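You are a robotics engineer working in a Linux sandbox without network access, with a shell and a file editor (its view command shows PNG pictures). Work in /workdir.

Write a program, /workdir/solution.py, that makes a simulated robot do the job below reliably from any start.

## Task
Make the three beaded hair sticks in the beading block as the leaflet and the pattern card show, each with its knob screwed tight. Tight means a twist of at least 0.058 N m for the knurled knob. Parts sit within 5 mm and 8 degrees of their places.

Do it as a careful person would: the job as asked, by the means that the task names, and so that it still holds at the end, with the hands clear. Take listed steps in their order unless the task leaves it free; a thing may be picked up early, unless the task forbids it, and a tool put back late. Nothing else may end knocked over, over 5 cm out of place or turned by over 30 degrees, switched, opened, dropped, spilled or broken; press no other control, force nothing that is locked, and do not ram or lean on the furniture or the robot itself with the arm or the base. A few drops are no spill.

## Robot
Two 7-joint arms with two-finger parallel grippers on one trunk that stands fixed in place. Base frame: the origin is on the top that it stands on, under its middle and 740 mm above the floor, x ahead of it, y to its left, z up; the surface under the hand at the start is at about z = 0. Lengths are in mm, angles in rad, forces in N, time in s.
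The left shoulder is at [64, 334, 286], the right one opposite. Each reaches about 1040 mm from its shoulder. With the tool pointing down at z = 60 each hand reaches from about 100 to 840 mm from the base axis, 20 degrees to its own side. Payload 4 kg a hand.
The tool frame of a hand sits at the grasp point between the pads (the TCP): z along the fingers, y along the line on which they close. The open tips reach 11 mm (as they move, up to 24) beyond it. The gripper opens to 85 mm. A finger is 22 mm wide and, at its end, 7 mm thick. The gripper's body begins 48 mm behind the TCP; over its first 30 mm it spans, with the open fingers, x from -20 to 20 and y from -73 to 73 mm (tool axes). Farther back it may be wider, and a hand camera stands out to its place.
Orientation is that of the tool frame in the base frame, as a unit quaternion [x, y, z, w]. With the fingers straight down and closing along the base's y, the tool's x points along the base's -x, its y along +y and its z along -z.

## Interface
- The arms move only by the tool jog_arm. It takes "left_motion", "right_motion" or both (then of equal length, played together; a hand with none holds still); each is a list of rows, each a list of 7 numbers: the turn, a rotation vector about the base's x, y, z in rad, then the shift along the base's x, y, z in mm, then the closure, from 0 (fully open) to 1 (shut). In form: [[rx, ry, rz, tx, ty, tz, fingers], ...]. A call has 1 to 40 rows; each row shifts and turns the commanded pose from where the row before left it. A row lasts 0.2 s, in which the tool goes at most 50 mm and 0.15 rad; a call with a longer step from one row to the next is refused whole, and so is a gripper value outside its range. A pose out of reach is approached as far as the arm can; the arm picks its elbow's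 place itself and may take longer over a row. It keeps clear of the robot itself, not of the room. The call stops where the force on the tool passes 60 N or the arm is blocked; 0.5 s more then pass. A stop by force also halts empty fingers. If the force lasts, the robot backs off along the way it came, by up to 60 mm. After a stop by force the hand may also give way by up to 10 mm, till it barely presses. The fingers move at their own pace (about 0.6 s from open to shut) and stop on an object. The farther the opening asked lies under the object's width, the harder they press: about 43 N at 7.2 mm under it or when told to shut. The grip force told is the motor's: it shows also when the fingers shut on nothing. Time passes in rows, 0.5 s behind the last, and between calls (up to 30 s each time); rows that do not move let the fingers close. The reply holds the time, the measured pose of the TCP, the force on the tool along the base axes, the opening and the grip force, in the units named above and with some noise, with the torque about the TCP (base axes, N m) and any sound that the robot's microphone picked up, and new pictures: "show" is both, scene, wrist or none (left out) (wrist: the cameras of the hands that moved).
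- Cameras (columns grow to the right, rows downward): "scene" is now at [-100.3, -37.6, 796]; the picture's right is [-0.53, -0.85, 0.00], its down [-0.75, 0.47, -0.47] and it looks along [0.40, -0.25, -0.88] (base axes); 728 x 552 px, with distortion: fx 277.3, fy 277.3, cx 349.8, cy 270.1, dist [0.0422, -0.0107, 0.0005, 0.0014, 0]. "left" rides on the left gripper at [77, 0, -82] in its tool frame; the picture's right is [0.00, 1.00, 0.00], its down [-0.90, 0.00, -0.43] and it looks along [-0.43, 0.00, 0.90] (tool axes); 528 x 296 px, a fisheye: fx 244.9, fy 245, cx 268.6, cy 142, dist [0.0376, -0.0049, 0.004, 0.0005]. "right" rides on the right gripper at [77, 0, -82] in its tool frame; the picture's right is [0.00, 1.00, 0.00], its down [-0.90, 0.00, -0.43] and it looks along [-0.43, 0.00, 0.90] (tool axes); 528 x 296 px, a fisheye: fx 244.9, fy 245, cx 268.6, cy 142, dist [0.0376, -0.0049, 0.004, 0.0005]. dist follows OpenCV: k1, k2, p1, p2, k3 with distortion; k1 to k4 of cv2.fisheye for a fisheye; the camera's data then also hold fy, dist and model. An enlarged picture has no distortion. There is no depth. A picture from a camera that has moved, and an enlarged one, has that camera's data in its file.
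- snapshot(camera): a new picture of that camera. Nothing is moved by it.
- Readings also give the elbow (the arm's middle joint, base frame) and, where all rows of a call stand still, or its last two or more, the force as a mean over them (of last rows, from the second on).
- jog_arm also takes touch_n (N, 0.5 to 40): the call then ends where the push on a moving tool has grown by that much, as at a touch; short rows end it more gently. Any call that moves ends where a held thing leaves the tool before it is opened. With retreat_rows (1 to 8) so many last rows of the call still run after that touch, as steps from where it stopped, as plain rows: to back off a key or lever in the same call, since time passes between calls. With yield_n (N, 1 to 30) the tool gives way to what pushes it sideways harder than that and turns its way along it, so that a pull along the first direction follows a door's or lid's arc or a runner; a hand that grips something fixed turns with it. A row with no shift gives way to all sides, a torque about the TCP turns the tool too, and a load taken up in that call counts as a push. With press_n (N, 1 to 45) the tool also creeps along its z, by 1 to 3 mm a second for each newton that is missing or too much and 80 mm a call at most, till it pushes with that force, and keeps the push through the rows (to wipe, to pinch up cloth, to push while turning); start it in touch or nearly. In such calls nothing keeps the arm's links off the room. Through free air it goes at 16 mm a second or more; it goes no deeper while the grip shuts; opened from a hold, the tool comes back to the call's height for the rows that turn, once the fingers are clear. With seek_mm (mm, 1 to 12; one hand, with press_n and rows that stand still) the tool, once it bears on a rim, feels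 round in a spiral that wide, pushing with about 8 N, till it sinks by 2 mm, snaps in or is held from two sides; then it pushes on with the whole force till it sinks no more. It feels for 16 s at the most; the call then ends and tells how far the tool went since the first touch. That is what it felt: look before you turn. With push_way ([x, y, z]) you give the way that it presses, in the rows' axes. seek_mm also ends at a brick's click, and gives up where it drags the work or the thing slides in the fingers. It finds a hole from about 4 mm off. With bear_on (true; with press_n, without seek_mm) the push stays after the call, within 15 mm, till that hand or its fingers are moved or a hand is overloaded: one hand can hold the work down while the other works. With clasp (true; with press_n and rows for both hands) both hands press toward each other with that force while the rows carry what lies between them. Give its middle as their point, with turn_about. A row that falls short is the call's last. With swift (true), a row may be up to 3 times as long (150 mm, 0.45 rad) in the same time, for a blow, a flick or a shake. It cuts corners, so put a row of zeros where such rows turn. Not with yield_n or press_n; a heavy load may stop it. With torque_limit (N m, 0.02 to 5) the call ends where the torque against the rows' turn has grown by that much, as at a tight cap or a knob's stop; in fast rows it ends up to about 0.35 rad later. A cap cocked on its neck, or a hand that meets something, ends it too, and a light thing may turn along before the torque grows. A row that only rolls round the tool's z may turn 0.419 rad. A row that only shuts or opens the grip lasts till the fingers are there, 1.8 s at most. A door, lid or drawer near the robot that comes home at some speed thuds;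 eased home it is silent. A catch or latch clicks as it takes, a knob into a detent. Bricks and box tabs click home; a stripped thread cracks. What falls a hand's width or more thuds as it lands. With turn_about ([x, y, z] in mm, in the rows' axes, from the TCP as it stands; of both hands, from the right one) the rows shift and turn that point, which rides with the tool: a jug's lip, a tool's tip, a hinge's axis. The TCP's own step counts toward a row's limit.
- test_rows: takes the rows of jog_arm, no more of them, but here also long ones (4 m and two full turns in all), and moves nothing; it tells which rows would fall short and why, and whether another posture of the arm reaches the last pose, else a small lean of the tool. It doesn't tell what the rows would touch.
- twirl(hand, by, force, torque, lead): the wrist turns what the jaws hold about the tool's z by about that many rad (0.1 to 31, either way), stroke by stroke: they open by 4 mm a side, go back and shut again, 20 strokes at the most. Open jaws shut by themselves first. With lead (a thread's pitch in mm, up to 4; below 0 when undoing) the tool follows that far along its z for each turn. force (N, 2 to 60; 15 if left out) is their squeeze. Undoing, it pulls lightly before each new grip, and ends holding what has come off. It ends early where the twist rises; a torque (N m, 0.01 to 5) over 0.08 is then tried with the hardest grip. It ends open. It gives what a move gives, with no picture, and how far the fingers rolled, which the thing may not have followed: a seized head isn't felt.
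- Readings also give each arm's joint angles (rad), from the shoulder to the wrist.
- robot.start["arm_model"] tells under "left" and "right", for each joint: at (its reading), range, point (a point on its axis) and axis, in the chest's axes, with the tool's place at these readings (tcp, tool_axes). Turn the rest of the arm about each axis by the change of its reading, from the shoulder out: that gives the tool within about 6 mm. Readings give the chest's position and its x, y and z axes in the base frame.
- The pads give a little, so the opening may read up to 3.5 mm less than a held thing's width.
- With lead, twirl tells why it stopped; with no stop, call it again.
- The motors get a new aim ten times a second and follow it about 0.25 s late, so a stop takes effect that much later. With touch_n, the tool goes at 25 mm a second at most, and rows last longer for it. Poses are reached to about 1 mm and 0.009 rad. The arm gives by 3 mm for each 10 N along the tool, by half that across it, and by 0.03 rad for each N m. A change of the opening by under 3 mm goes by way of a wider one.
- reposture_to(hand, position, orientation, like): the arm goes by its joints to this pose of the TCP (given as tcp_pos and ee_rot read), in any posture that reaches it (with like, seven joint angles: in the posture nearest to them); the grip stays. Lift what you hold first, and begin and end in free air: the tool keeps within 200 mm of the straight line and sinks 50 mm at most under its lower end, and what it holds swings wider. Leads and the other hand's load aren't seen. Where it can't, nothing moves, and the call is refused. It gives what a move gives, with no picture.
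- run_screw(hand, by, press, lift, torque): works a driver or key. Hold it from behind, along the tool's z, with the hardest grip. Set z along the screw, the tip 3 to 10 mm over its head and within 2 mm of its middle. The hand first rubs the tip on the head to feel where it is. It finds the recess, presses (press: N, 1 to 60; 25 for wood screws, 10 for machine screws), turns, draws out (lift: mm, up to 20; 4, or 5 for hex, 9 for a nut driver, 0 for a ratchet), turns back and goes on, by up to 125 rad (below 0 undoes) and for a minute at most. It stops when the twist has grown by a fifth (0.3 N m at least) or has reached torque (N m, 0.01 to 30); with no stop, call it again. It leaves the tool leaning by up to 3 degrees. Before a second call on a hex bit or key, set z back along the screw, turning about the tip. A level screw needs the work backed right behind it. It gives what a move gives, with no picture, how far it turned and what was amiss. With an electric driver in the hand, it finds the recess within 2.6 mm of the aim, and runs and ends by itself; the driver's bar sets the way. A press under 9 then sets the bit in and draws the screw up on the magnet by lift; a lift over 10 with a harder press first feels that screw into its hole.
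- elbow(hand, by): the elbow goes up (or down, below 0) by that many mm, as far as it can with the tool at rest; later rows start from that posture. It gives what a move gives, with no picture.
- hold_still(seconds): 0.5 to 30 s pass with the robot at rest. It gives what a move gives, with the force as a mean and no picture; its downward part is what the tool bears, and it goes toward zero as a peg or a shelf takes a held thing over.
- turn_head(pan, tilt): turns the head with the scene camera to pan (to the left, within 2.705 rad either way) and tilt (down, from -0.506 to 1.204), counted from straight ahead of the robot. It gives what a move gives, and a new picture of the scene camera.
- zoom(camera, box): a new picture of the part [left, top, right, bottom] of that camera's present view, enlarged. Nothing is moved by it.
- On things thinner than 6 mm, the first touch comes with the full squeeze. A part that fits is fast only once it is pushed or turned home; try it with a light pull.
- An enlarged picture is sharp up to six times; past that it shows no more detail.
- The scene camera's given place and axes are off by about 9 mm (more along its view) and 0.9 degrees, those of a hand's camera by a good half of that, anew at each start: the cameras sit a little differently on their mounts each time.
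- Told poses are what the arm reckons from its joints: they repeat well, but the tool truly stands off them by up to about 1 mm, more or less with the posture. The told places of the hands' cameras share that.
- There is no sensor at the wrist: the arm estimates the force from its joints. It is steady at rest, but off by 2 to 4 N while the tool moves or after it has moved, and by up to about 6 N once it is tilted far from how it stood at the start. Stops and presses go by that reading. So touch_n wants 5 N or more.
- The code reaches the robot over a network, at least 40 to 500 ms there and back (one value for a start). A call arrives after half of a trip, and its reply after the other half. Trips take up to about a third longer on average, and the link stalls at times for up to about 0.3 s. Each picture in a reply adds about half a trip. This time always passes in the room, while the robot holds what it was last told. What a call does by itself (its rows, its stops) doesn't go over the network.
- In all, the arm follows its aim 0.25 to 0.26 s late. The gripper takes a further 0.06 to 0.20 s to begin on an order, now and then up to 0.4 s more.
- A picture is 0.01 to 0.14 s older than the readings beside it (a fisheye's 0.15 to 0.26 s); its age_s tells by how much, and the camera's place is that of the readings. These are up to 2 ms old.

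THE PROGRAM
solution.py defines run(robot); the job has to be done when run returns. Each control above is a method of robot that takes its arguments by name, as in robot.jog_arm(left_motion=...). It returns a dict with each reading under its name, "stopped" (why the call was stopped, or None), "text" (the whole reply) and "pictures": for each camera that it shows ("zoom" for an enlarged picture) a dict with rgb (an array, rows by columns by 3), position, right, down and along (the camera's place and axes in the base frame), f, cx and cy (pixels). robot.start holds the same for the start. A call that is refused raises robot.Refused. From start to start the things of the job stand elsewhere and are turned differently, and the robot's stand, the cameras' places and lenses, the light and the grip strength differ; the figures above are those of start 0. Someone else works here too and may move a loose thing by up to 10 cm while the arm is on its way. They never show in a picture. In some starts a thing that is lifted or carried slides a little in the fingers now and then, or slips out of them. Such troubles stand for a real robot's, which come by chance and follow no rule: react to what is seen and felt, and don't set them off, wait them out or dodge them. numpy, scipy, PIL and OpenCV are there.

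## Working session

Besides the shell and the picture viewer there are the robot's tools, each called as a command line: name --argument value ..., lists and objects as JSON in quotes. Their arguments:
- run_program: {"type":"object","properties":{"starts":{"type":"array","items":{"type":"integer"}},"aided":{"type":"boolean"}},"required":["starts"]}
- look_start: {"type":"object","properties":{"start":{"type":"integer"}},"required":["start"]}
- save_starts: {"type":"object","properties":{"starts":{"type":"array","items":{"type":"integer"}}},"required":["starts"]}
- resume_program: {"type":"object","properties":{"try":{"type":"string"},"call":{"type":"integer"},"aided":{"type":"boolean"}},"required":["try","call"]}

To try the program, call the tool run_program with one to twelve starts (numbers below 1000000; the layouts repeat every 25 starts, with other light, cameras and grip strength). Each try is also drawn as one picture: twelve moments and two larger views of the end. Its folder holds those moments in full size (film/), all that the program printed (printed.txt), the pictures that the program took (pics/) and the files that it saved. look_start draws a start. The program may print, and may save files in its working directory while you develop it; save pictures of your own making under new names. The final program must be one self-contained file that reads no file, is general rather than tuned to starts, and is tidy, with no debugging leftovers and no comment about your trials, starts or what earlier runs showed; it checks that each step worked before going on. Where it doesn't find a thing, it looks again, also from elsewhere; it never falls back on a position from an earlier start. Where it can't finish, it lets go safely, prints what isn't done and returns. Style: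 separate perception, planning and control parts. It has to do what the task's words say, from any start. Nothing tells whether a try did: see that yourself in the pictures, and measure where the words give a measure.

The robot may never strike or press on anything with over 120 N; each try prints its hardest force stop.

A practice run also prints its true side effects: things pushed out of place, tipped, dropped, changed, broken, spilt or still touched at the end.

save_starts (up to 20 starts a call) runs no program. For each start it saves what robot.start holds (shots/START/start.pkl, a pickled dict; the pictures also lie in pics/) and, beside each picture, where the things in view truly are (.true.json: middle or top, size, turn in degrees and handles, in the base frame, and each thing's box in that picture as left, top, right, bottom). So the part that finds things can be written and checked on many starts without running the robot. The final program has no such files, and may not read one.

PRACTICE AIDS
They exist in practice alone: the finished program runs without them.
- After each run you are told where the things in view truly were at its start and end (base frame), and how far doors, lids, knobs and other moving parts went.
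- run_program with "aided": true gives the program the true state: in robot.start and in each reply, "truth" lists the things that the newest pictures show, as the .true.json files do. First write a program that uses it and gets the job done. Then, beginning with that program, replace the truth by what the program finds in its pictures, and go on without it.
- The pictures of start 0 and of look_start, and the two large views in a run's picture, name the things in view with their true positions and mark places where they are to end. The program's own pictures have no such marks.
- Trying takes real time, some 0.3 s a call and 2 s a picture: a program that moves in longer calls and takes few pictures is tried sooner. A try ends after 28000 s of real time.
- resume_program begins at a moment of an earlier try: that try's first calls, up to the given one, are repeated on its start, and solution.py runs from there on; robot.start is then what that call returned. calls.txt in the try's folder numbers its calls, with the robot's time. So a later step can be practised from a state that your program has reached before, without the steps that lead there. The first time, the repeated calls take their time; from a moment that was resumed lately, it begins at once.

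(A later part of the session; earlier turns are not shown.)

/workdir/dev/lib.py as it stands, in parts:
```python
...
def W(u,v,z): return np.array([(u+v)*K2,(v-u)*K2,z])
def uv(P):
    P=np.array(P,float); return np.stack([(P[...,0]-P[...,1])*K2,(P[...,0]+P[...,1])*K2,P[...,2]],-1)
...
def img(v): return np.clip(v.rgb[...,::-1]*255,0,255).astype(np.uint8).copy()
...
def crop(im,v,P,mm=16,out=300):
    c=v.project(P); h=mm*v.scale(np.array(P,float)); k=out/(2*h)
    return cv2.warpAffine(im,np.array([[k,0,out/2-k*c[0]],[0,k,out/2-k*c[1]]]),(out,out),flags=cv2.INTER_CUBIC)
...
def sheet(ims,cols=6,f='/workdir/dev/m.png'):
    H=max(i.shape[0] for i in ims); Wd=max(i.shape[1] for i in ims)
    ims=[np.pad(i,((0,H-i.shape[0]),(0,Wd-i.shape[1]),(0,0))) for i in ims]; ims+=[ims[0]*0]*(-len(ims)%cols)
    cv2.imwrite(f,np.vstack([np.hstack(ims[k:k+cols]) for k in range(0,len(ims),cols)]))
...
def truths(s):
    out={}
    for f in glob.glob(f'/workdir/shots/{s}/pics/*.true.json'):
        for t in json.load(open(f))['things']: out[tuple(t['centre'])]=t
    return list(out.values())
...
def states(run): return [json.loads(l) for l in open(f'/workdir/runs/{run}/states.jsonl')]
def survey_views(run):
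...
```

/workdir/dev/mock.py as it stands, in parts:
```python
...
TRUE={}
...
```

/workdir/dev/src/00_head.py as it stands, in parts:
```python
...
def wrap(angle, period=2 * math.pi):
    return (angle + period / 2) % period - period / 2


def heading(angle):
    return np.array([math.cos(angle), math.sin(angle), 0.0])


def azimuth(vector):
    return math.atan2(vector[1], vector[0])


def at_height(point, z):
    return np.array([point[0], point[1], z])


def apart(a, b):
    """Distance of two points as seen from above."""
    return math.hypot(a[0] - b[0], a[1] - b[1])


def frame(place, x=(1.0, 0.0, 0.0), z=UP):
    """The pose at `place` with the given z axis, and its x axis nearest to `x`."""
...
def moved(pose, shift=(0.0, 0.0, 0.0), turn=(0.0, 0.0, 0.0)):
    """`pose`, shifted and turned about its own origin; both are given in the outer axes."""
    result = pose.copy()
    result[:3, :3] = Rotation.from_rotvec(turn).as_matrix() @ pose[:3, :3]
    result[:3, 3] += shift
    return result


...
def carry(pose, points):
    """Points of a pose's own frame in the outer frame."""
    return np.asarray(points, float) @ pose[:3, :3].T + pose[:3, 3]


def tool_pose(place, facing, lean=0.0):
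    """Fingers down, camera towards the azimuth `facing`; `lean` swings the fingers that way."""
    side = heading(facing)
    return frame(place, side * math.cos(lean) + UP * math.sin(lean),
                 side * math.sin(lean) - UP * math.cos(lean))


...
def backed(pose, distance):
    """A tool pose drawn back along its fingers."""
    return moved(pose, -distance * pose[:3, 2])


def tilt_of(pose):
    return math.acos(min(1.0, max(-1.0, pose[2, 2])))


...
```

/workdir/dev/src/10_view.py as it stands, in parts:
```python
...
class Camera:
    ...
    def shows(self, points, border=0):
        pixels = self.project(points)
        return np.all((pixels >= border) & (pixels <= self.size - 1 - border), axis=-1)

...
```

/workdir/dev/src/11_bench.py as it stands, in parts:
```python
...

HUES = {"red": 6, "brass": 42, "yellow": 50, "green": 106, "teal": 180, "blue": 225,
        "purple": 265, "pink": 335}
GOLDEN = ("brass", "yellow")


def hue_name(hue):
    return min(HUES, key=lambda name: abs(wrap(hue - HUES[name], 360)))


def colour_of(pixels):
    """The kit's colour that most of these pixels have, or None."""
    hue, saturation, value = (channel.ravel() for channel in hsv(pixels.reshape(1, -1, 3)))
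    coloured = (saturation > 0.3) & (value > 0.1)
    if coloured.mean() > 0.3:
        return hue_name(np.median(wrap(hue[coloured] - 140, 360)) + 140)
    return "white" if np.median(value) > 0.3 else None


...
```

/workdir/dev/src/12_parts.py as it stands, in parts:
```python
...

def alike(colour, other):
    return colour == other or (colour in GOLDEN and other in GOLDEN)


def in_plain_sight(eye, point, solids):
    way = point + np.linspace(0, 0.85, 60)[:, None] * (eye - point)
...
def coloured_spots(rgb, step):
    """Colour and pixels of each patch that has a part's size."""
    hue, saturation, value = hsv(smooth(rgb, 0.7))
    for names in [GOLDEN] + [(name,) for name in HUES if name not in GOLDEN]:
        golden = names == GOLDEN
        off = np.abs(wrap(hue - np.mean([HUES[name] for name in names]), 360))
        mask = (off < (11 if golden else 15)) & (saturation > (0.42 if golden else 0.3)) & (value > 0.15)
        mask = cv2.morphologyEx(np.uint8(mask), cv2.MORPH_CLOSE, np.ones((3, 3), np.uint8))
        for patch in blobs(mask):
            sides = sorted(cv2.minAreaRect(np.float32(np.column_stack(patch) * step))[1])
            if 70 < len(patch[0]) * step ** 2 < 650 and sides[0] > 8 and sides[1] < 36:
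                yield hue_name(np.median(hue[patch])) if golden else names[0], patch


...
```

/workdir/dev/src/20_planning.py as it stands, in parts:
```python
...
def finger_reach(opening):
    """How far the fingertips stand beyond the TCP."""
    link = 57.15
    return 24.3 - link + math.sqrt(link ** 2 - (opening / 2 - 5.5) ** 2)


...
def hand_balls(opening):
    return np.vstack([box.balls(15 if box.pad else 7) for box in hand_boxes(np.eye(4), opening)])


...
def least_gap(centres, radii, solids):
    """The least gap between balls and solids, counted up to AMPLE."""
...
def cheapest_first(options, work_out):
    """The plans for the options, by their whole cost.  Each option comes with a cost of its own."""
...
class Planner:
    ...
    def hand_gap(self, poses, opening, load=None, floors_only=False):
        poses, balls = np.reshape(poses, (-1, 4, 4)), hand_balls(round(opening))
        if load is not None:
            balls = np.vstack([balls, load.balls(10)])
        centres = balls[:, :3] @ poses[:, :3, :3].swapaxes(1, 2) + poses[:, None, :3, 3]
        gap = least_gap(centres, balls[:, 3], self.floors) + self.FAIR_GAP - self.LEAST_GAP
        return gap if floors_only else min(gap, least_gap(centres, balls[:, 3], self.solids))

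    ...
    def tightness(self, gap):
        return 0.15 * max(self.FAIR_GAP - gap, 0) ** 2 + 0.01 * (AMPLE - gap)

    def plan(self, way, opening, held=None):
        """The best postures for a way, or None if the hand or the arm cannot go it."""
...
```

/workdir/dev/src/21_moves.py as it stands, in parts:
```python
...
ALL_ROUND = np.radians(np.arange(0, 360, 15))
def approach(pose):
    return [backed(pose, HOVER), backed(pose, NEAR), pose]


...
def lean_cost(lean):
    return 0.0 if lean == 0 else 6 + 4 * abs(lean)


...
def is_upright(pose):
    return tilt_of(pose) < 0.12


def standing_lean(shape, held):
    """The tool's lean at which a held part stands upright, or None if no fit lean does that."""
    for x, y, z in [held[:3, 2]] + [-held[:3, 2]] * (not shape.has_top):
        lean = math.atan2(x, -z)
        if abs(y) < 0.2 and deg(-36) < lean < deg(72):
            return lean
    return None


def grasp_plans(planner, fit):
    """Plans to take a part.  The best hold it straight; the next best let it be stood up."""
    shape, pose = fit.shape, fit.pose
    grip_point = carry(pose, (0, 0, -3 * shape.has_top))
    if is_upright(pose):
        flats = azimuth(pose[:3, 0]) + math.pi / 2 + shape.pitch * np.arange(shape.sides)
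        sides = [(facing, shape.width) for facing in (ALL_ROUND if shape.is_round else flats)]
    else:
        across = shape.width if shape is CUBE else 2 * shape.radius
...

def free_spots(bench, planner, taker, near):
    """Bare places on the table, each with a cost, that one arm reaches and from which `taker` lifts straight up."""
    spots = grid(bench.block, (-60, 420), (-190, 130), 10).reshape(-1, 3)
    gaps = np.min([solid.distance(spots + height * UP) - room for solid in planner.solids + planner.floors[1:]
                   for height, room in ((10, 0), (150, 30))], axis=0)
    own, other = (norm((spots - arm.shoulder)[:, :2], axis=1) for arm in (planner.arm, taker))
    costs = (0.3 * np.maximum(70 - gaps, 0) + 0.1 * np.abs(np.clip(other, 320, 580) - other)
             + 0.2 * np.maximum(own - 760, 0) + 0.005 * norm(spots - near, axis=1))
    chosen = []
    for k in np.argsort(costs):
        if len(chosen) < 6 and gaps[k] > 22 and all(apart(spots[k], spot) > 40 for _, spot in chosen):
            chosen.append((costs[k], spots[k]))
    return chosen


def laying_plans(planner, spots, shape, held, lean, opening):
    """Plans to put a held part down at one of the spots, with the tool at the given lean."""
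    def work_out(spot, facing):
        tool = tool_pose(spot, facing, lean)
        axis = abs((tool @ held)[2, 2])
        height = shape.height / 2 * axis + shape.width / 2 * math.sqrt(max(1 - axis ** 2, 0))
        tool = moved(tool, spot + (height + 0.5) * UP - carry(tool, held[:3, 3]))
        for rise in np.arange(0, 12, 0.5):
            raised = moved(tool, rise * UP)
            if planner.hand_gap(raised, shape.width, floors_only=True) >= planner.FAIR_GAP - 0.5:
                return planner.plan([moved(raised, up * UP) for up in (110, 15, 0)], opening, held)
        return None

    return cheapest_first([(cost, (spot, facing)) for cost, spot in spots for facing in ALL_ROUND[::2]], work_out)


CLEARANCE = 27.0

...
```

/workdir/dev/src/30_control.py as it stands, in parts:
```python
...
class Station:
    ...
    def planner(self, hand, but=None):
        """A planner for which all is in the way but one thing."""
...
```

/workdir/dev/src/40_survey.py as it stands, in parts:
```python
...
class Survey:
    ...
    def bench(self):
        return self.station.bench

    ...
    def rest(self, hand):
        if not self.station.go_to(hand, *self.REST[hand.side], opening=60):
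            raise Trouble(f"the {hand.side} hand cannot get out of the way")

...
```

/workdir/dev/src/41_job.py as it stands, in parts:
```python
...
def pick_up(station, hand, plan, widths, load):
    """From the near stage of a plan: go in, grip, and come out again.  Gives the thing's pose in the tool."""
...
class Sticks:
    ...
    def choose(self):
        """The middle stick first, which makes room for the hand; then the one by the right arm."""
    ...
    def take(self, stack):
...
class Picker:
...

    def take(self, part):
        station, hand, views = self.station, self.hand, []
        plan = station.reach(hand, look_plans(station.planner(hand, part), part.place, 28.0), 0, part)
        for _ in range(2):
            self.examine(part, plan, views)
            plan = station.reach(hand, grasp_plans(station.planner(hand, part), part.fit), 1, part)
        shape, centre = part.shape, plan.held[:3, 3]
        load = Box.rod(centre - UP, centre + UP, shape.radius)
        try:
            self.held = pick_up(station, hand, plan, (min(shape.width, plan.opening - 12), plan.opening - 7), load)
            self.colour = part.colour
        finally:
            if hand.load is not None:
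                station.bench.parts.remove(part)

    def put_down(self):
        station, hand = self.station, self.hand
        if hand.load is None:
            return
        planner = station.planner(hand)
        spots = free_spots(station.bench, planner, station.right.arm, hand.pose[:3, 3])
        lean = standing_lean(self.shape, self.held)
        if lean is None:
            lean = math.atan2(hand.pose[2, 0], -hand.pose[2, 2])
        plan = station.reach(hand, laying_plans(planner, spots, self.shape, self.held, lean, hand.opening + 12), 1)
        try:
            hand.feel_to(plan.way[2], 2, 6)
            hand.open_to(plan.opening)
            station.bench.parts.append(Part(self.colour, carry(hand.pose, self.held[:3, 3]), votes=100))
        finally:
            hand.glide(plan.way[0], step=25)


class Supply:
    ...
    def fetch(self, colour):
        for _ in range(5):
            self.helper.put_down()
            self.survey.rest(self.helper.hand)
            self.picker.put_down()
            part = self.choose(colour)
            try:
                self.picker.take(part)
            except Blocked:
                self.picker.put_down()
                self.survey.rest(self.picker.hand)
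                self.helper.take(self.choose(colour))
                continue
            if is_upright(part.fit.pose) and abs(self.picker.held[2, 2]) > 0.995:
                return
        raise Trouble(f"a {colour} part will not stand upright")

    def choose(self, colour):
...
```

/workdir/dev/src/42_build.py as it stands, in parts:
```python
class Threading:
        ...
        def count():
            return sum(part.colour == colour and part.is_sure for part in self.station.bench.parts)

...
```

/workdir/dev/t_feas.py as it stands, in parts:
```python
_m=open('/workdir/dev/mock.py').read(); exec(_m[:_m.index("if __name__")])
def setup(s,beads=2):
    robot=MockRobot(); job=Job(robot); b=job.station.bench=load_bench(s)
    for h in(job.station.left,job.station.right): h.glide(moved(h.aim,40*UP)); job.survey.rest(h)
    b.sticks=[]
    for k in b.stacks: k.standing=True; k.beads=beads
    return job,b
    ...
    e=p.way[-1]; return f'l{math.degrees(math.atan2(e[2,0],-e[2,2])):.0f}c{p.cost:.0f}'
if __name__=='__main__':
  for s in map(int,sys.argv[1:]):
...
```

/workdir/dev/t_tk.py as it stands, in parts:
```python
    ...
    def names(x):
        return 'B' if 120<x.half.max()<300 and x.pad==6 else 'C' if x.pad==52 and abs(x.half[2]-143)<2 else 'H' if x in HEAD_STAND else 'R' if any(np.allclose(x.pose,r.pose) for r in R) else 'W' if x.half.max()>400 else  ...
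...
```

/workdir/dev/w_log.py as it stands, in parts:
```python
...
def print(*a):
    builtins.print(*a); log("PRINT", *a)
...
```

View /workdir/shots/2/pics/000_scene.png

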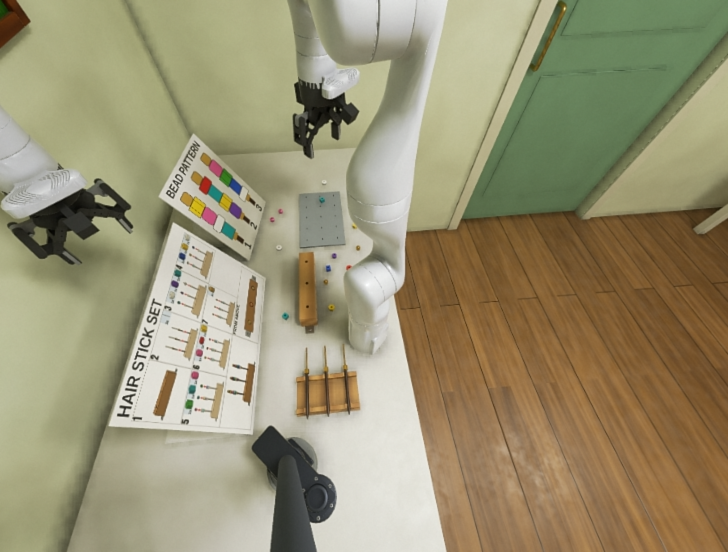

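```bash
cd /workdir; cat > dev/t_k2.py <<'E'
exec(open('/workdir/dev/lib.py').read())
S=survey_views('021_start2'); P=W(518,149,8); ims=[]
for v in S['board']+S['table']:
    if v.shows(P,5): ims.append(crop(img(v),v,P,130,330))
sheet(ims[:8],4)
E
python dev/t_k2.py
cat > dev/t_k3.py <<'E'
_m=open('/workdir/dev/t_feas.py').read(); exec(_m[:_m.rindex("if __name__")])
job,b=setup(2,4)
part=min(b.parts,key=lambda p:apart(p.place,W(518,149,0))); pl=job.station.planner(job.station.right,part)
out=[]
for f in range(0,360,5):
  for l in range(-40,72,4):
    for roll in(0,-12,12,-22,22):
      t=tool_pose(W(518,149,5),deg(f)+azimuth(b.block[:3,0]),deg(l)); t=t@moved(np.eye(4),turn=(deg(roll),0,0))@frame((0,0,-22))
      out.append((least_gap(carry(t,hand_balls(21)[:,:3]),hand_balls(21)[:,3],pl.solids),f,l,roll))
for r in(0,12,22): print([(round(g,1),f,l,ro) for g,f,l,ro in sorted(out,reverse=True) if abs(ro)==r][:12])
E
python dev/t_k3.py
```

```text
[(np.float64(0.4), 350, -8, 0), (np.float64(0.2), 355, -8, 0), (np.float64(-0.7), 355, -12, 0), (np.float64(-1.1), 345, -8, 0), (np.float64(-1.7), 120, 64, 0), (np.float64(-1.7), 120, 60, 0), (np.float64(-1.8), 0, -8, 0), (np.float64(-2.8), 120, 56, 0), (np.float64(-3.3), 125, 52, 0), (np.float64(-3.8), 115, 68, 0), (np.float64(-3.9), 120, 52, 0), (np.float64(-4.0), 125, 48, 0)]
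[(np.float64(9.8), 0, -8, 12), (np.float64(8.0), 355, -8, 12), (np.float64(6.8), 5, -8, 12), (np.float64(5.1), 0, -12, 12), (np.float64(4.7), 350, -8, 12), (np.float64(4.4), 5, -4, 12), (np.float64(3.4), 355, -12, 12), (np.float64(3.2), 0, -4, 12), (np.float64(2.8), 210, 20, -12), (np.float64(2.8), 350, -12, 12), (np.float64(2.7), 345, -12, 12), (np.float64(2.4), 10, -4, 12)]
[(np.float64(11.3), 5, -8, 22), (np.float64(10.8), 0, -8, 22), (np.float64(10.6), 0, -12, 22), (np.float64(10.1), 10, -8, 22), (np.float64(10.0), 5, -12, 22), (np.float64(8.8), 355, -12, 22), (np.float64(8.1), 200, 12, -22), (np.float64(7.5), 200, 16, -22), (np.float64(7.4), 205, 16, -22), (np.float64(7.4), 355, -16, 22), (np.float64(7.3), 355, -8, 22), (np.float64(7.2), 200, 8, -22)]
```

View /workdir/dev/m.png

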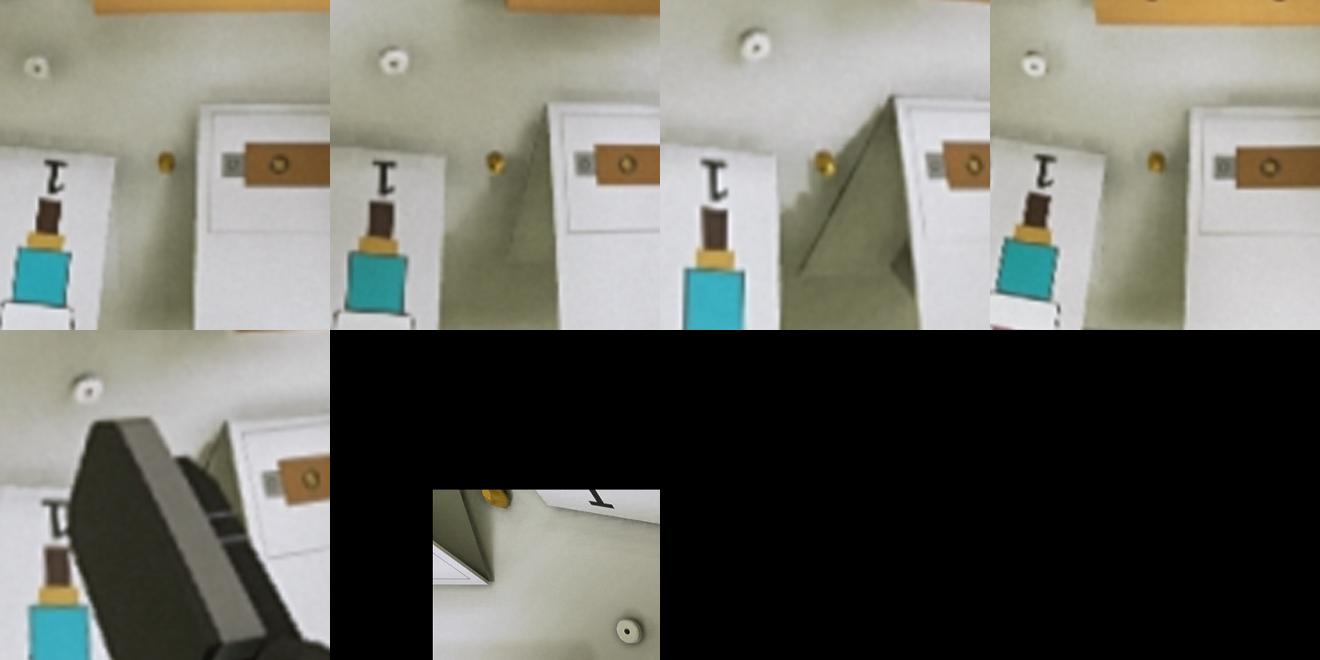

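```bash
cd /workdir; python - <<'E'
exec(open('/workdir/dev/lib.py').read())
A=[]
for s in range(20):
    T=[t for t in truths(s) if 'bead' in t['name'] or 'knob' in t['name']]
    P=uv([t['centre'] for t in T]); A+=list(P)
    odd=[(t['name'][:4],p[:2].round().astype(int).tolist(),t.get('tilt')) for t,p in zip(T,P) if p[1]>85 or p[0]<330 or p[0]>900 or p[1]<-250 or t.get('tilt',0)>3]
    print(s,len(T),odd)
A=np.array(A); print(A.min(0),A.max(0))
E
sed -n 1,12p dev/src/13_model.py >/dev/null; grep -n "put_down\|PRINT\|measure_part" runs/026_start0/log.txt | tail -14 | cut -c1-220; sed -n 60,94p dev/src/11_bench.py | head -5; sed -n 215,257p dev/src/11_bench.py
```

```text
0 13 [('hexa', [579, -64], 90), ('barr', [528, -252], 0), ('hexa', [909, -152], 0), ('disc', [292, -110], 0), ('barr', [924, -33], 0)]
1 13 [('barr', [913, -28], 0)]
2 13 [('disc', [900, -110], 0), ('knur', [518, 149], 0)]
3 13 [('barr', [619, -252], 0), ('disc', [282, -93], 0), ('disc', [952, -122], 0)]
4 13 [('disc', [948, -136], 0), ('hexa', [920, -36], 0), ('hexa', [473, -257], 0)]
5 13 [('barr', [902, -112], 0)]
6 13 []
7 13 [('cube', [926, -45], 0), ('knur', [779, -257], 0)]
8 13 []
9 13 [('hexa', [889, 103], 0), ('cube', [949, -38], 0)]
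10 13 [('disc', [658, 86], 0), ('cube', [286, 4], 0), ('knur', [785, 110], 0)]
11 13 [('hexa', [523, 93], 0), ('barr', [932, -156], 0)]
12 13 [('knur', [837, 113], 0)]
13 13 [('barr', [286, -90], 0), ('knur', [735, -254], 0)]
14 13 [('hexa', [827, -255], 0), ('disc', [947, -115], 0), ('cube', [698, 91], 0)]
15 13 [('hexa', [904, -88], 0), ('disc', [942, -174], 0), ('cube', [658, -250], 0), ('knur', [900, -131], 0)]
16 13 [('disc', [914, -45], 0)]
17 13 [('disc', [660, -9], 36), ('knur', [583, -252], 0)]
18 13 []
19 13 [('cube', [924, -63], 0)]
[ 282.14 -257.39    5.  ] [951.77 149.2   16.  ]
363:PRINT trying again: the right hand has no way to where it is needed
365:PRINT trying again: the right hand has no way to where it is needed
367:PRINT trying again: the right hand has no way to where it is needed
369:PRINT trying again: the right hand has no way to where it is needed
371:PRINT trying again: the right hand has no way to where it is needed
373:PRINT trying again: the right hand has no way to where it is needed
375:PRINT trying again: the right hand has no way to where it is needed
377:PRINT giving up: the right hand has no way to where it is needed
378:==== STEP put_down [] t 456.7
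379:PRINT trying again: the right hand has no way to where it is needed
381:PRINT the right hand stays where it is: the right hand has no way to where it is needed
382:PRINT stick 1 is not done: the pink bead is not on, the yellow bead is not on, its knob is not tight
383:PRINT stick 2 is not done: the yellow bead is not on, the teal bead is not on, the red bead is not on, its knob is not tight
384:PRINT stick 3 is not done: the blue bead is not on, the green bead is not on, the pink bead is not on, its knob is not tight
        return np.concatenate([*off, x / (4, 4, 6, 0.7, 0.7, 0.7, doubt, doubt, 0.4, doubt)])

    x = np.zeros(10)
    for _ in range(3):
        sights = [(view.told, k, ray) for view in views for k, hole in enumerate(carry(block_of(x), HOLES))
    for board in boards:
        points = grid(board.pose, (0, board.width), (0, BOARD_LENGTH), 1)
        pictures = np.array([view.sample(points) for view in views])
        blend = np.take_along_axis(pictures, pictures.max(3, keepdims=True).argmax(0)[None], 0)[0]
        readings += filter(None, map(read_pattern, [*pictures, blend]))
    return max(readings, key=readings.count, default=None)


# ---- The mat -------------------------------------------------------------------------

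class Mat:
    """The pegged mat, from its frame on the table."""

    def __init__(self, pose):
        self.pose, self.half = pose, MAT_SIZE / 2
        self.box = Box.spanning(pose, (*-self.half, 0), (*self.half, MAT_HEIGHT), pad=0.3)
        ticks = (np.arange(PEG_SPACING / 2 - half, half, PEG_SPACING) for half in self.half)
        self.pegs = [carry(pose, (x, y, MAT_HEIGHT + 2)) for x, y in itertools.product(*ticks)]

    def inside(self, point):
        """How far a place lies inside the mat's edge; below 0 outside."""
        return np.min(self.half - np.abs(carry(inverse(self.pose), point)[:2]))

    def inward(self, point):
        local = carry(inverse(self.pose), point)[:2]
        axis = np.argmin(self.half - np.abs(local))
        return -np.sign(local[axis]) * self.pose[:3, axis]


def find_mat(views, area):
    """The grey-blue rectangle of the mat's size within a grid of points."""
    points = area + MAT_HEIGHT * UP
    pictures = np.array([view.sample(points) for view in views])
    blueness = np.log(pictures + 0.02) @ (-1, -0.3, 1)
    blueness = np.ma.median(np.ma.array(blueness, mask=pictures.max(3) < 0.25), axis=0)
    blueness = smooth((blueness - np.ma.median(blueness)).filled(0), 1)
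    found = [(15, None)]
    for level in np.arange(0.03, 0.2, 0.01):
        for patch in blobs(cv2.morphologyEx(np.uint8(blueness > level), cv2.MORPH_OPEN, np.ones((17, 17), np.uint8))):
            centre, size, angle = cv2.minAreaRect(points[patch][:, :2].astype(np.float32))
            pose = frame((*centre, 0), heading(deg(angle + 90 * (size[1] > size[0]))))
            found.append((norm(sorted(size, reverse=True) - MAT_SIZE), Mat(pose)))
    return min(found, key=lambda entry: entry[0])[1]
```

```bash
cd /workdir; python - <<'E'
import re
def sub(f,a,b,n=1):
    s=open(f).read(); assert s.count(a)>=1,(f,a); open(f,'w').write(s.replace(a,b) if n==0 else s.replace(a,b,n))
sub('dev/src/11_bench.py','''HUES = {"red": 6, "brass": 42, "yellow": 50, "green": 106, "teal": 180, "blue": 225,
        "purple": 265, "pink": 335}
GOLDEN = ("brass", "yellow")
''','''HUES = {"red": 8, "brass": 42, "yellow": 50, "green": 106, "teal": 180, "blue": 225, "purple": 265, "pink": 345}
GOLDEN, ROSY = ("brass", "yellow"), ("pink", "red")
# The colours that the light can make alike, with the middle and the spread of their hues.
FAMILIES = {GOLDEN: (46, 11), ROSY: (349, 32), ("green",): (106, 16), ("teal",): (183, 18),
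            ("blue",): (226, 16), ("purple",): (266, 18)}


def alike(colour, other):
    return colour == other or any(colour in names and other in names for names in FAMILIES)
''')
sub('dev/src/11_bench.py','''def hue_name(hue):
    return min(HUES, key=lambda name: abs(wrap(hue - HUES[name], 360)))
''','''def hue_name(hues):
    """The kit's colour that is nearest to the middle one of these hues."""
    hue = np.median(wrap(hues - 140, 360)) + 140
    return min(HUES, key=lambda name: abs(wrap(hue - HUES[name], 360)))
''')
sub('dev/src/11_bench.py','return hue_name(np.median(wrap(hue[coloured] - 140, 360)) + 140)','return hue_name(hue[coloured])')
sub('dev/src/12_parts.py','''def alike(colour, other):
    return colour == other or (colour in GOLDEN and other in GOLDEN)


''','')
sub('dev/src/12_parts.py','''    for names in [GOLDEN] + [(name,) for name in HUES if name not in GOLDEN]:
        golden = names == GOLDEN
        off = np.abs(wrap(hue - np.mean([HUES[name] for name in names]), 360))
        mask = (off < (11 if golden else 15)) & (saturation > (0.42 if golden else 0.3)) & (value > 0.15)
''','''    for names, (middle, spread) in FAMILIES.items():
        strong = saturation > (0.42 if names == GOLDEN else 0.3)
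        mask = (np.abs(wrap(hue - middle, 360)) < spread) & strong & (value > 0.15)
''')
sub('dev/src/12_parts.py','yield hue_name(np.median(hue[patch])) if golden else names[0], patch','yield hue_name(hue[patch]), patch')
s=open('dev/src/21_moves.py').read()
a=s.index('def grasp_plans'); b=s.index('def free_spots')
s=s[:a]+'''def is_square(shape, held):
    """Whether a held part stands straight in the fingers, with the pads flat on its sides."""
    spin = wrap(azimuth(held[:3, 0]) - math.pi / 2, shape.pitch)
    return abs(held[2, 2]) > 0.995 and (shape.is_round or abs(spin) < 0.05)


def sides_of(shape, pose):
    """From where a part can be taken: a cost, the tool's facing and the width between the pads."""
    if not is_upright(pose):
        across = shape.width if shape is CUBE else 2 * shape.radius
        return [(0, azimuth(pose[:3, 2]) + k * math.pi / 2, width)
                for k, width in enumerate([across, shape.height] * 2) if k % 2 == 0 or tilt_of(pose) > 1.4]
    if shape.is_round:
        return [(0, facing, shape.width) for facing in ALL_ROUND]
    offs = wrap(ALL_ROUND, shape.pitch)
    return [(0 if abs(off) < 0.05 else 12, azimuth(pose[:3, 0]) + math.pi / 2 + facing,
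             2 * shape.radius * math.cos(shape.pitch / 2 - abs(off))) for facing, off in zip(ALL_ROUND, offs)]


def grasp_plans(planner, fit):
    """Plans to take a part.  The best hold it square; the next best let it be stood up."""
    shape, pose = fit.shape, fit.pose
    grip_point = carry(pose, (0, 0, -3 * shape.has_top))

    def purpose_cost(facing, lean):
        final = standing_lean(shape, inverse(tool_pose(grip_point, facing, lean)) @ pose)
        if final is None:
            return 40 + lean_cost(lean)
        return lean_cost(lean) if is_upright(pose) else 2 * abs(lean) + 8 * max(-final, 0.3 * final)

    def work_out(facing, lean, roll, width):
        level = tool_pose(grip_point, facing, lean)
        tool = moved(level, turn=roll * level[:3, 0])
        span = width + shape.height * abs(math.sin(roll))

        def gripping(offset, depth):
            return tool @ frame((-offset, 0, depth - finger_reach(width)))

        def is_off_the_floor(grip):
            return planner.hand_gap(grip, span, floors_only=True) >= planner.FAIR_GAP

        grips = []
        for offset in (0, 3.5, -3.5, 7, -7) if lean == 0 else -np.sign(lean) * np.array([3.5, 6, 8]):
            depths = [depth for depth in np.arange(5, -0.1, -0.5) if is_off_the_floor(gripping(offset, depth))]
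            grips += [(0.25 * abs(offset) + 0.4 * (5 - depth) + 0.25 * (12 - play), gripping(offset, depth), span + play)
                      for depth in depths[:5:4] for play in (12, 7)]
        grips = [(cost + planner.tightness(gap), cost, grip, opening) for cost, grip, opening in grips
                 if (gap := planner.hand_gap(grip, opening)) >= planner.LEAST_GAP]
        for _, cost, grip, opening in sorted(grips, key=lambda entry: entry[0])[:2]:
            if plan := planner.plan(approach(grip), opening, inverse(grip) @ tool @ inverse(level) @ pose):
                plan.cost += cost
                return plan
        return None

    def is_roomy(facing, lean, roll, width):
        """A quick look at the hand's bulk, before its fingers are placed."""
        level = tool_pose(grip_point, facing, lean)
        return planner.hand_gap(backed(moved(level, turn=roll * level[:3, 0]), 40), width) > -12

    options = [(cost + purpose_cost(facing, lean) + 14 * (roll != 0), (facing, lean, roll, width))
               for cost, facing, width in sides_of(shape, pose) for roll in np.radians([0, 12, -12])
               for lean in np.radians([0, 12, -12, 25, -25, 36, -35, 48, 58, 68])]
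    return cheapest_first(options, lambda *option: work_out(*option) if is_roomy(*option) else None)


'''+s[b:]
a=s.index('def laying_plans'); b=s.index('CLEARANCE = 27')
s=s[:a]+'''def laying_plans(planner, spots, shape, held, present, opening):
    """Plans to put a held part down at one of the spots.

    It is stood up, or so nearly that it settles upright; failing that, the tool keeps its `present` lean.
    """
    def work_out(spot, facing, lean):
        tool = tool_pose(spot, facing, lean)
        axis = abs((tool @ held)[2, 2])
        height = shape.height / 2 * axis + shape.width / 2 * math.sqrt(max(1 - axis ** 2, 0))
        tool = moved(tool, spot + (height + 0.5) * UP - carry(tool, held[:3, 3]))
        for drop in np.arange(0, 14, 0.5):
            raised = moved(tool, drop * UP)
            if planner.hand_gap(raised, shape.width, floors_only=True) >= planner.FAIR_GAP - 0.5:
                if plan := planner.plan([moved(raised, up * UP) for up in (110, 15, 0)], opening, held):
                    plan.cost += drop
                return plan
        return None

    leans, standing = [(60.0, present)], standing_lean(shape, held)
    if standing is not None:
        leans += [(10 * short, standing - np.sign(standing) * short)
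                  for short in np.radians([0, 9, 18]) if short < abs(standing) - deg(20) or short == 0]
    return cheapest_first([(cost + lean_price, (spot, facing, lean)) for cost, spot in spots
                           for facing in ALL_ROUND[::2] for lean_price, lean in leans], work_out)


'''+s[b:]
s=s.replace('if abs(y) < 0.2 and deg(-36) < lean < deg(72):','if abs(y) < 0.2 and deg(-50) < lean < deg(80):')
open('dev/src/21_moves.py','w').write(s)
sub('dev/src/41_job.py','''        lean = standing_lean(self.shape, self.held)
        if lean is None:
            lean = math.atan2(hand.pose[2, 0], -hand.pose[2, 2])
''','''        lean = math.atan2(hand.pose[2, 0], -hand.pose[2, 2])
''')
sub('dev/src/41_job.py','''    def take(self, part):
        station, hand, views''','''    def take(self, part):
        """Pick a part up, and tell whether it stood upright and is held square."""
        station, hand, views''')
sub('dev/src/41_job.py','''            self.held = pick_up(station, hand, plan, (min(shape.width, plan.opening - 12), plan.opening - 7), load)
            self.colour = part.colour
        finally:
            if hand.load is not None:
                station.bench.parts.remove(part)
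''','''            self.held = pick_up(station, hand, plan, (min(shape.width, plan.opening - 12), plan.opening - 7), load)
            self.colour = part.colour
        finally:
            if hand.load is not None:
                station.bench.parts.remove(part)
        return is_upright(part.fit.pose) and plan.way[-1][2, 2] < -0.995 and is_square(shape, self.held)
''')
sub('dev/src/41_job.py','''            part = self.choose(colour)
            try:
                self.picker.take(part)
            except Blocked:
                self.picker.put_down()
                self.survey.rest(self.picker.hand)
                self.helper.take(self.choose(colour))
                continue
            if is_upright(part.fit.pose) and abs(self.picker.held[2, 2]) > 0.995:
                return
''','''            try:
                if self.picker.take(self.choose(colour)):
                    return
            except Blocked:
                self.picker.put_down()
                self.survey.rest(self.picker.hand)
                self.helper.take(self.choose(colour))
''')
E
grep -n "hue_name" dev/src/*.py
cat > dev/t_lie.py <<'E'
_m=open('/workdir/dev/t_feas.py').read(); exec(_m[:_m.rindex("if __name__")])
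def fetch(s,colour,where,pose=None,beads=2):
    job,b=setup(s,beads); part=min(b.parts,key=lambda p:apart(p.place,W(*where,0))); b.parts=[p for p in b.parts if p is part or p.colour!=part.colour]
    if pose is not None: TRUE[part]=Fit(part.shape,pose,1,1)
    TRACE.clear(); t=time.time()
    try: job.supply.fetch(part.colour); r='ok'
    except Trouble as e: r=e
    print(s,part.colour,r,round(time.time()-t),' | '.join(TRACE),flush=True)
if __name__=='__main__':
    for a in(0,.1,-.15): fetch(0,'yellow',(579,-64),frame(W(579,-64,7.8),UP,W(math.cos(a),math.sin(a),0)))
    fetch(2,'brass',(518,149),beads=4)
    for a in(0,.52,1.04): fetch(9,'teal',(397,-89),frame(W(397,-89,7),heading(a)))
    for a in(.35,.7): fetch(0,'yellow',(580,-64),frame(W(580,-64,6),heading(a)))
    fetch(10,'teal',(340,-135),frame(W(340,-135,7),heading(1.04)))
E
python dev/t_lie.py
```

```text
dev/src/11_bench.py:183:def hue_name(hues):
dev/src/11_bench.py:194:        return hue_name(hue[coloured])
dev/src/12_parts.py:41:                yield hue_name(hue[patch]), patch
0 yellow ok 3 take:f15 l0 c3 g5 z37 5s | take:f-0 l-12 c12 g2 z30 2s | take:f-0 l-12 c12 g2 z30 1s | put_down:f45 l60 c17 g7 z23 11s [cpu1.8] | take:f15 l0 c3 g30 z48 11s | take:f11 l0 c1 g9 z26 2s | take:f11 l0 c1 g9 z26 1s
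0 yellow ok 4 take:f15 l0 c3 g5 z37 5s | take:f6 l-25 c11 g3 z30 6s | take:f6 l-25 c11 g3 z30 1s | put_down:f15 l47 c17 g8 z26 10s [cpu2.3] | take:f45 l0 c2 g30 z47 8s | take:f60 l0 c1 g9 z26 2s | take:f60 l0 c1 g9 z26 1s
0 yellow ok 3 take:f15 l0 c3 g5 z37 5s | take:f-9 l-12 c14 g2 z30 3s | take:f-9 l-12 c14 g2 z30 1s | put_down:f45 l60 c19 g7 z23 11s [cpu2.0] | take:f15 l0 c3 g32 z49 11s | take:f11 l0 c1 g9 z26 2s | take:f11 l0 c1 g9 z26 1s
2 brass the left hand has no way to where it is needed 4 take:f-45 l0 c14 g32 z207 6s | take:BLOCKED[1.5] | go_to:f-90 l-30 c1 g40 z240 6s | take:f15 l20 c21 g20 z197 5s | take:BLOCKED[1.5]
9 teal ok 3 take:f-15 l0 c14 g24 z207 4s | take:f135 l58 c19 g6 z24 10s | take:f135 l58 c17 g6 z24 1s | put_down:f-135 l58 c5 g9 z25 5s | take:f-135 l0 c2 g20 z38 5s | take:f-97 l0 c2 g9 z26 3s | take:f-97 l0 c1 g9 z26 1s
9 teal ok 8 take:f-15 l0 c14 g24 z207 4s | take:f105 l68 c30 g9 z22 10s [cpu3.0] | take:f105 l68 c28 g9 z22 1s [cpu2.9] | put_down:f-135 l68 c6 g9 z22 6s | take:f-135 l0 c2 g20 z38 5s | take:f-97 l0 c2 g9 z26 3s | take:f-97 l0 c1 g9 z26 1s
9 teal ok 3 take:f-15 l0 c14 g24 z207 4s | take:f105 l68 c18 g9 z22 10s | take:f105 l68 c16 g9 z22 1s | put_down:f-135 l68 c6 g9 z22 6s | take:f-135 l0 c2 g20 z38 5s | take:f-97 l0 c2 g9 z26 3s | take:f-97 l0 c1 g9 z26 1s
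0 yellow ok 11 take:f15 l0 c3 g5 z37 5s | take:f-25 l-0 c25 g2 z29 8s [cpu5.3] | take:f-25 l-0 c25 g2 z29 1s [cpu4.6] | put_down:f15 l-0 c3 g13 z30 6s | take:f15 l0 c1 g19 z36 2s | take:f-10 l0 c2 g9 z26 5s | take:f-10 l0 c1 g9 z26 1s
0 yellow ok 5 take:f15 l0 c3 g5 z37 5s | take:f-5 l-12 c17 g2 z29 1s [cpu1.7] | take:f-5 l-12 c17 g2 z29 1s [cpu2.0] | put_down:f15 l-12 c3 g11 z30 2s | take:f15 l0 c1 g19 z36 2s | take:f-10 l0 c1 g9 z26 2s | take:f-10 l0 c1 g9 z26 1s
10 teal ok 5 take:f-15 l-20 c20 g40 z197 4s | take:f-0 l-35 c25 g9 z28 5s [cpu1.9] | take:f-0 l-35 c25 g9 z28 1s [cpu1.8] | put_down:f-15 l-35 c3 g9 z28 7s | take:f15 l0 c1 g20 z37 3s | take:f43 l0 c1 g9 z26 3s | take:f43 l0 c1 g9 z26 1s
```

```bash
cd /workdir; cat > dev/t_k3.py <<'E'
_m=open('/workdir/dev/t_feas.py').read(); exec(_m[:_m.rindex("if __name__")])
job,b=setup(2,4)
part=min(b.parts,key=lambda p:apart(p.place,W(518,149,0))); pl=job.station.planner(job.station.right,part); print(uv(part.place))
for l in(-12,-6,0):
 for roll in(12,18):
  lv=tool_pose(at_height(part.place,4.5),azimuth(b.block[:3,0]),deg(l)); t=moved(lv,turn=deg(roll)*lv[:3,0])
  for off in(0,3.5):
   for d in(0,-2,-4):
    g=t@frame((-off,0,d-finger_reach(14)))
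    print(l,roll,off,d,round(pl.hand_gap(g,17,floors_only=True),1),[round(pl.hand_gap(backed(g,k),24),1) for k in(0,20,55,100,170)],bool(pl.plan(approach(g),24)))
E
python dev/t_k3.py | sed 's/np.float64//g'
```

```text
[517.12 147.59   7.  ]
-12 12 0 0 5.2 [(4.7), (11.9), (20.2), (33.1), 40.0] True
-12 12 0 -2 7.1 [(6.2), (11.9), (21.1), (33.5), 40.0] True
-12 12 0 -4 9.0 [(6.5), (11.8), (22.1), (34.0), 40.0] True
-12 12 3.5 0 5.9 [(5.5), (11.9), (19.0), (29.7), 40.0] True
-12 12 3.5 -2 7.8 [(7.4), (12.3), (19.5), (30.1), 40.0] True
-12 12 3.5 -4 9.7 [(8.6), (12.7), (20.0), (30.6), 40.0] True
-12 18 0 0 3.5 [(2.8), (13.3), (21.9), (34.1), 40.0] True
-12 18 0 -2 5.4 [(4.6), (13.7), (22.4), (34.8), 40.0] True
-12 18 0 -4 7.3 [(6.5), (14.2), (23.0), (35.6), 40.0] True
-12 18 3.5 0 4.3 [(3.5), (11.3), (18.6), (30.8), 40.0] True
-12 18 3.5 -2 6.1 [(5.3), (11.7), (19.1), (31.6), 40.0] True
-12 18 3.5 -4 8.0 [(7.2), (12.1), (19.6), (32.4), 40.0] True
-6 12 0 0 6.3 [(5.8), (10.6), (14.6), (22.3), 40.0] True
-6 12 0 -2 8.2 [(7.8), (10.8), (14.9), (22.6), 40.0] True
-6 12 0 -4 10.1 [(8.8), (11.0), (15.1), (22.9), 40.0] True
-6 12 3.5 0 6.6 [(4.9), (7.1), (11.2), (18.9), 40.0] True
-6 12 3.5 -2 8.6 [(5.1), (7.4), (11.4), (19.1), 40.0] True
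-6 12 3.5 -4 10.5 [(5.3), (7.6), (11.6), (19.5), 40.0] True
-6 18 0 0 4.6 [(3.8), (10.7), (16.5), (23.8), 40.0] True
-6 18 0 -2 6.5 [(5.7), (11.1), (17.1), (24.5), 40.0] True
-6 18 0 -4 8.4 [(7.6), (11.4), (17.4), (25.3), 40.0] True
-6 18 3.5 0 5.0 [(4.2), (7.3), (13.4), (20.6), 40.0] True
-6 18 3.5 -2 6.9 [(4.9), (7.7), (13.7), (21.4), 40.0] True
-6 18 3.5 -4 8.7 [(5.2), (7.9), (13.9), (22.2), 40.0] True
0 12 0 0 7.4 [(-1.5), (1.4), (1.4), (10.2), 40.0] False
0 12 0 -2 9.3 [(-0.4), (1.4), (1.4), (11.0), 40.0] False
0 12 0 -4 11.3 [(0.7), (1.4), (1.4), (11.8), 40.0] False
0 12 3.5 0 7.4 [(-3.4), (-2.1), (-2.1), (7.4), 40.0] False
0 12 3.5 -2 9.3 [(-2.3), (-2.1), (-2.1), (8.2), 40.0] False
0 12 3.5 -4 11.3 [(-2.1), (-2.1), (-2.1), (8.4), 40.0] False
0 18 0 0 5.7 [(1.4), (1.5), (4.6), (13.9), 40.0] False
0 18 0 -2 7.6 [(1.4), (1.5), (5.6), (14.6), 40.0] False
0 18 0 -4 9.5 [(1.4), (1.5), (6.6), (15.4), 40.0] False
0 18 3.5 0 5.7 [(-2.1), (-2.0), (2.1), (10.9), 40.0] False
0 18 3.5 -2 7.6 [(-2.1), (-2.0), (3.3), (11.7), 40.0] False
0 18 3.5 -4 9.5 [(-2.1), (-2.0), (4.0), (12.6), 40.0] False
```

```bash
cd /workdir; python - <<'E'
def sub(f,a,b,n=1):
    s=open(f).read(); assert s.count(a)>=1,(f,a); open(f,'w').write(s.replace(a,b,n))
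sub('dev/src/21_moves.py','''    grip_point = carry(pose, (0, 0, -3 * shape.has_top))
''','''    low = 3.0 * shape.has_top
    grip_point = carry(pose, (0, 0, -low))
''')
sub('dev/src/21_moves.py','for depth in np.arange(5, -0.1, -0.5) if is_off','for depth in np.arange(5, -low - 0.1, -0.5) if is_off')
sub('dev/src/21_moves.py','''0.4 * (5 - depth) + 0.25 * (12 - play), gripping(offset, depth), span + play)
                      for''','''0.4 * (5 - depth) - 3 * min(depth, 0) + 0.25 * (12 - play),
                       gripping(offset, depth), span + play)
                      for''')
E
python - <<'E'
_m=open('/workdir/dev/t_lie.py').read(); exec(_m[:_m.rindex("if __name__")])
fetch(2,'brass',(518,149),beads=4)
E
sed -n 668,693p runs/026_start9/log.txt | cut -c1-200; tail -1 runs/026_start9/states.jsonl | cut -c1-100; python - <<'E'
import json
S=[json.loads(l) for l in open('/workdir/runs/026_start9/states.jsonl')]; print([s['call'] for s in S])
E
```

```text
2 brass ok 9 take:f-45 l0 c14 g32 z207 6s | take:f-0 l0 c26 g3 z29 6s [cpu2.7] | take:f-0 l0 c26 g3 z29 1s [cpu2.7] | put_down:f-75 l0 c6 g14 z31 5s | take:f-75 l0 c1 g21 z38 2s | take:f-75 l0 c2 g9 z26 2s | take:f-75 l0 c2 g9 z26 1s
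 540 t= 804.2 cpu= 0.0 zoom r [[231, 121, 319, 209]] close_up<sight<put_on<start<screw_on<add_knob
      * measure_held (array([-0.6,  0. , 18.3]), 'q=0.68 at=[-0.9  0.1 18.3] axis=[0.0, 0.0, -1.0]', array([357.1, -43. , 207.6]), 'TRUE hexagon bead [358.5 -38.9 160. ] tilt 1 yaw -75.0')
      * measure_tip (array([358.1, -39.7, 173. ]), array([  3.4,  -0.7, 123. ]), 'TRUE hair stick [356.4 -39.6  89. ] tilt 1 yaw -50.0')
 541 t= 806.1 cpu= 0.2 jog_a r [4] [357.3 -39.5 204. ] o=13.1 F=[ 0.2  0.7 -0.1] glide<line_up<put_on<start<screw_on<add_knob
 542 t= 807.1 cpu= 0.0 jog_a r [1] [357.5 -38.5 204. ] o=13.1 F=[-0.2 -0.8 -0.6] glide<line_up<put_on<start<screw_on<add_knob
 543 t= 810.4 cpu= 0.0 jog_a r [13, 6] [358.1 -38.  195.4] o=13.1 F=[-2.6  0.1  0.8] STOP stopped in row 13 (right hand): the force on the tool change feel_to<put_on<start<screw_on<add_knob
 544 t= 811.6 cpu= 0.0 jog_a r [3] [354.  -39.  195.3] o=13.1 F=[-0.1  0.4 -1. ] glide<start<screw_on<add_knob
 545 t= 812.8 cpu= 0.0 jog_a l [1] [349.5 -36.6  85.1] o=7.2 F=[-2.1  0.3 -1. ] grip<hold<start<screw_on<add_knob
 546 t= 818.7 cpu= 0.0 jog_a r [26] [354.8 -40.  194.9] o=13.1 F=[-0.5  2.4 -0.6] glide<start<screw_on<add_knob
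 547 t= 820.0 cpu= 0.0 jog_a r [1] [354.7 -40.7 195. ] o=28.4 F=[ 0.4 -0.2 -0.4] open_to<find_knob<run_down<screw_on<add_knob
 548 t= 821.6 cpu= 0.0 jog_a r [4] [355.3 -40.7 195.3] o=28.4 F=[-0.7 -0.4 -0.5] find_knob<run_down<screw_on<add_knob
 549 t= 822.7 cpu= 0.0 hold_ r [0.5] [355.3 -40.7 195.2] o=28.4 F=[-0.5  0.  -0.4] wait<close_up<find_knob<run_down<screw_on<add_knob
 550 t= 822.7 cpu= 0.0 zoom r [[228, 134, 316, 222]] close_up<find_knob<run_down<screw_on<add_knob
 551 t= 824.6 cpu= 0.0 jog_a r [4] [355.1 -40.4 195.1] o=28.4 F=[0.1 0.3 0.6] find_knob<run_down<screw_on<add_knob
 552 t= 825.8 cpu= 0.0 hold_ r [0.5] [355.  -40.5 195.1] o=28.4 F=[-1.3  0.4  0.8] wait<close_up<find_knob<run_down<screw_on<add_knob
 553 t= 825.8 cpu= 0.0 zoom r [[231, 135, 319, 223]] close_up<find_knob<run_down<screw_on<add_knob
      * is_shown (True, 'brass', 0.55, 'brass', array([354.9, -39.2, 178.3]), 'TRUE hexagon bead [355.7 -38.9 160. ] tilt 0 yaw -76.0')
 554 t= 827.5 cpu= 0.2 jog_a r [3] [355.3 -39.5 194.9] o=28.4 F=[-1.   0.3  1. ] glide<line_up<run_down<screw_on<add_knob
 555 t= 836.5 cpu= 0.0 jog_a r [26] [355.  -39.  194.4] o=18.7 F=[0.2 1.  0.3] run_down<screw_on<add_knob
 556 t= 845.9 cpu= 0.0 jog_a r [26] [355.  -38.7 195.5] o=18.7 F=[-1.   0.9  0.4] run_down<screw_on<add_knob
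 557 t= 855.0 cpu= 0.0 jog_a r [26] [355.  -39.4 195.1] o=18.7 F=[ 0.6 -0.5  0. ] run_down<screw_on<add_knob
 558 t= 864.2 cpu= 0.0 jog_a r [26] [355.1 -39.  194.6] o=18.7 F=[-0.7  0.4  0.2] run_down<screw_on<add_knob
 559 t= 873.6 cpu= 0.0 jog_a r [26] [355.3 -39.1 195.1] o=18.7 F=[0.9 0.3 0.7] run_down<screw_on<add_knob
 560 t= 882.8 cpu= 0.0 jog_a r [26] [355.3 -38.7 195.1] o=18.7 F=[-0.9  0.4 -0.1] run_down<screw_on<add_knob
 561 t= 892.1 cpu= 0.0 jog_a r [26] [355.3 -38.8 194.6] o=19.3 F=[-0.4 -0.1 -0.1] run_down<screw_on<add_knob
 562 t= 901.5 cpu= 0.0 jog_a r [26] [355.  -38.9 194.8] o=19.6 F=[-0.8  0.7  0.3] run_down<screw_on<add_knob
{"block": [[0.708145379048848, 0.7060666555869661, 0.0, 276.2922273347048], [-0.7060666555869661, 0.
[71, 99, 126, 153, 201, 248, 275, 301, 327, 354, 383, 410, 436, 461, 488, 514]
```

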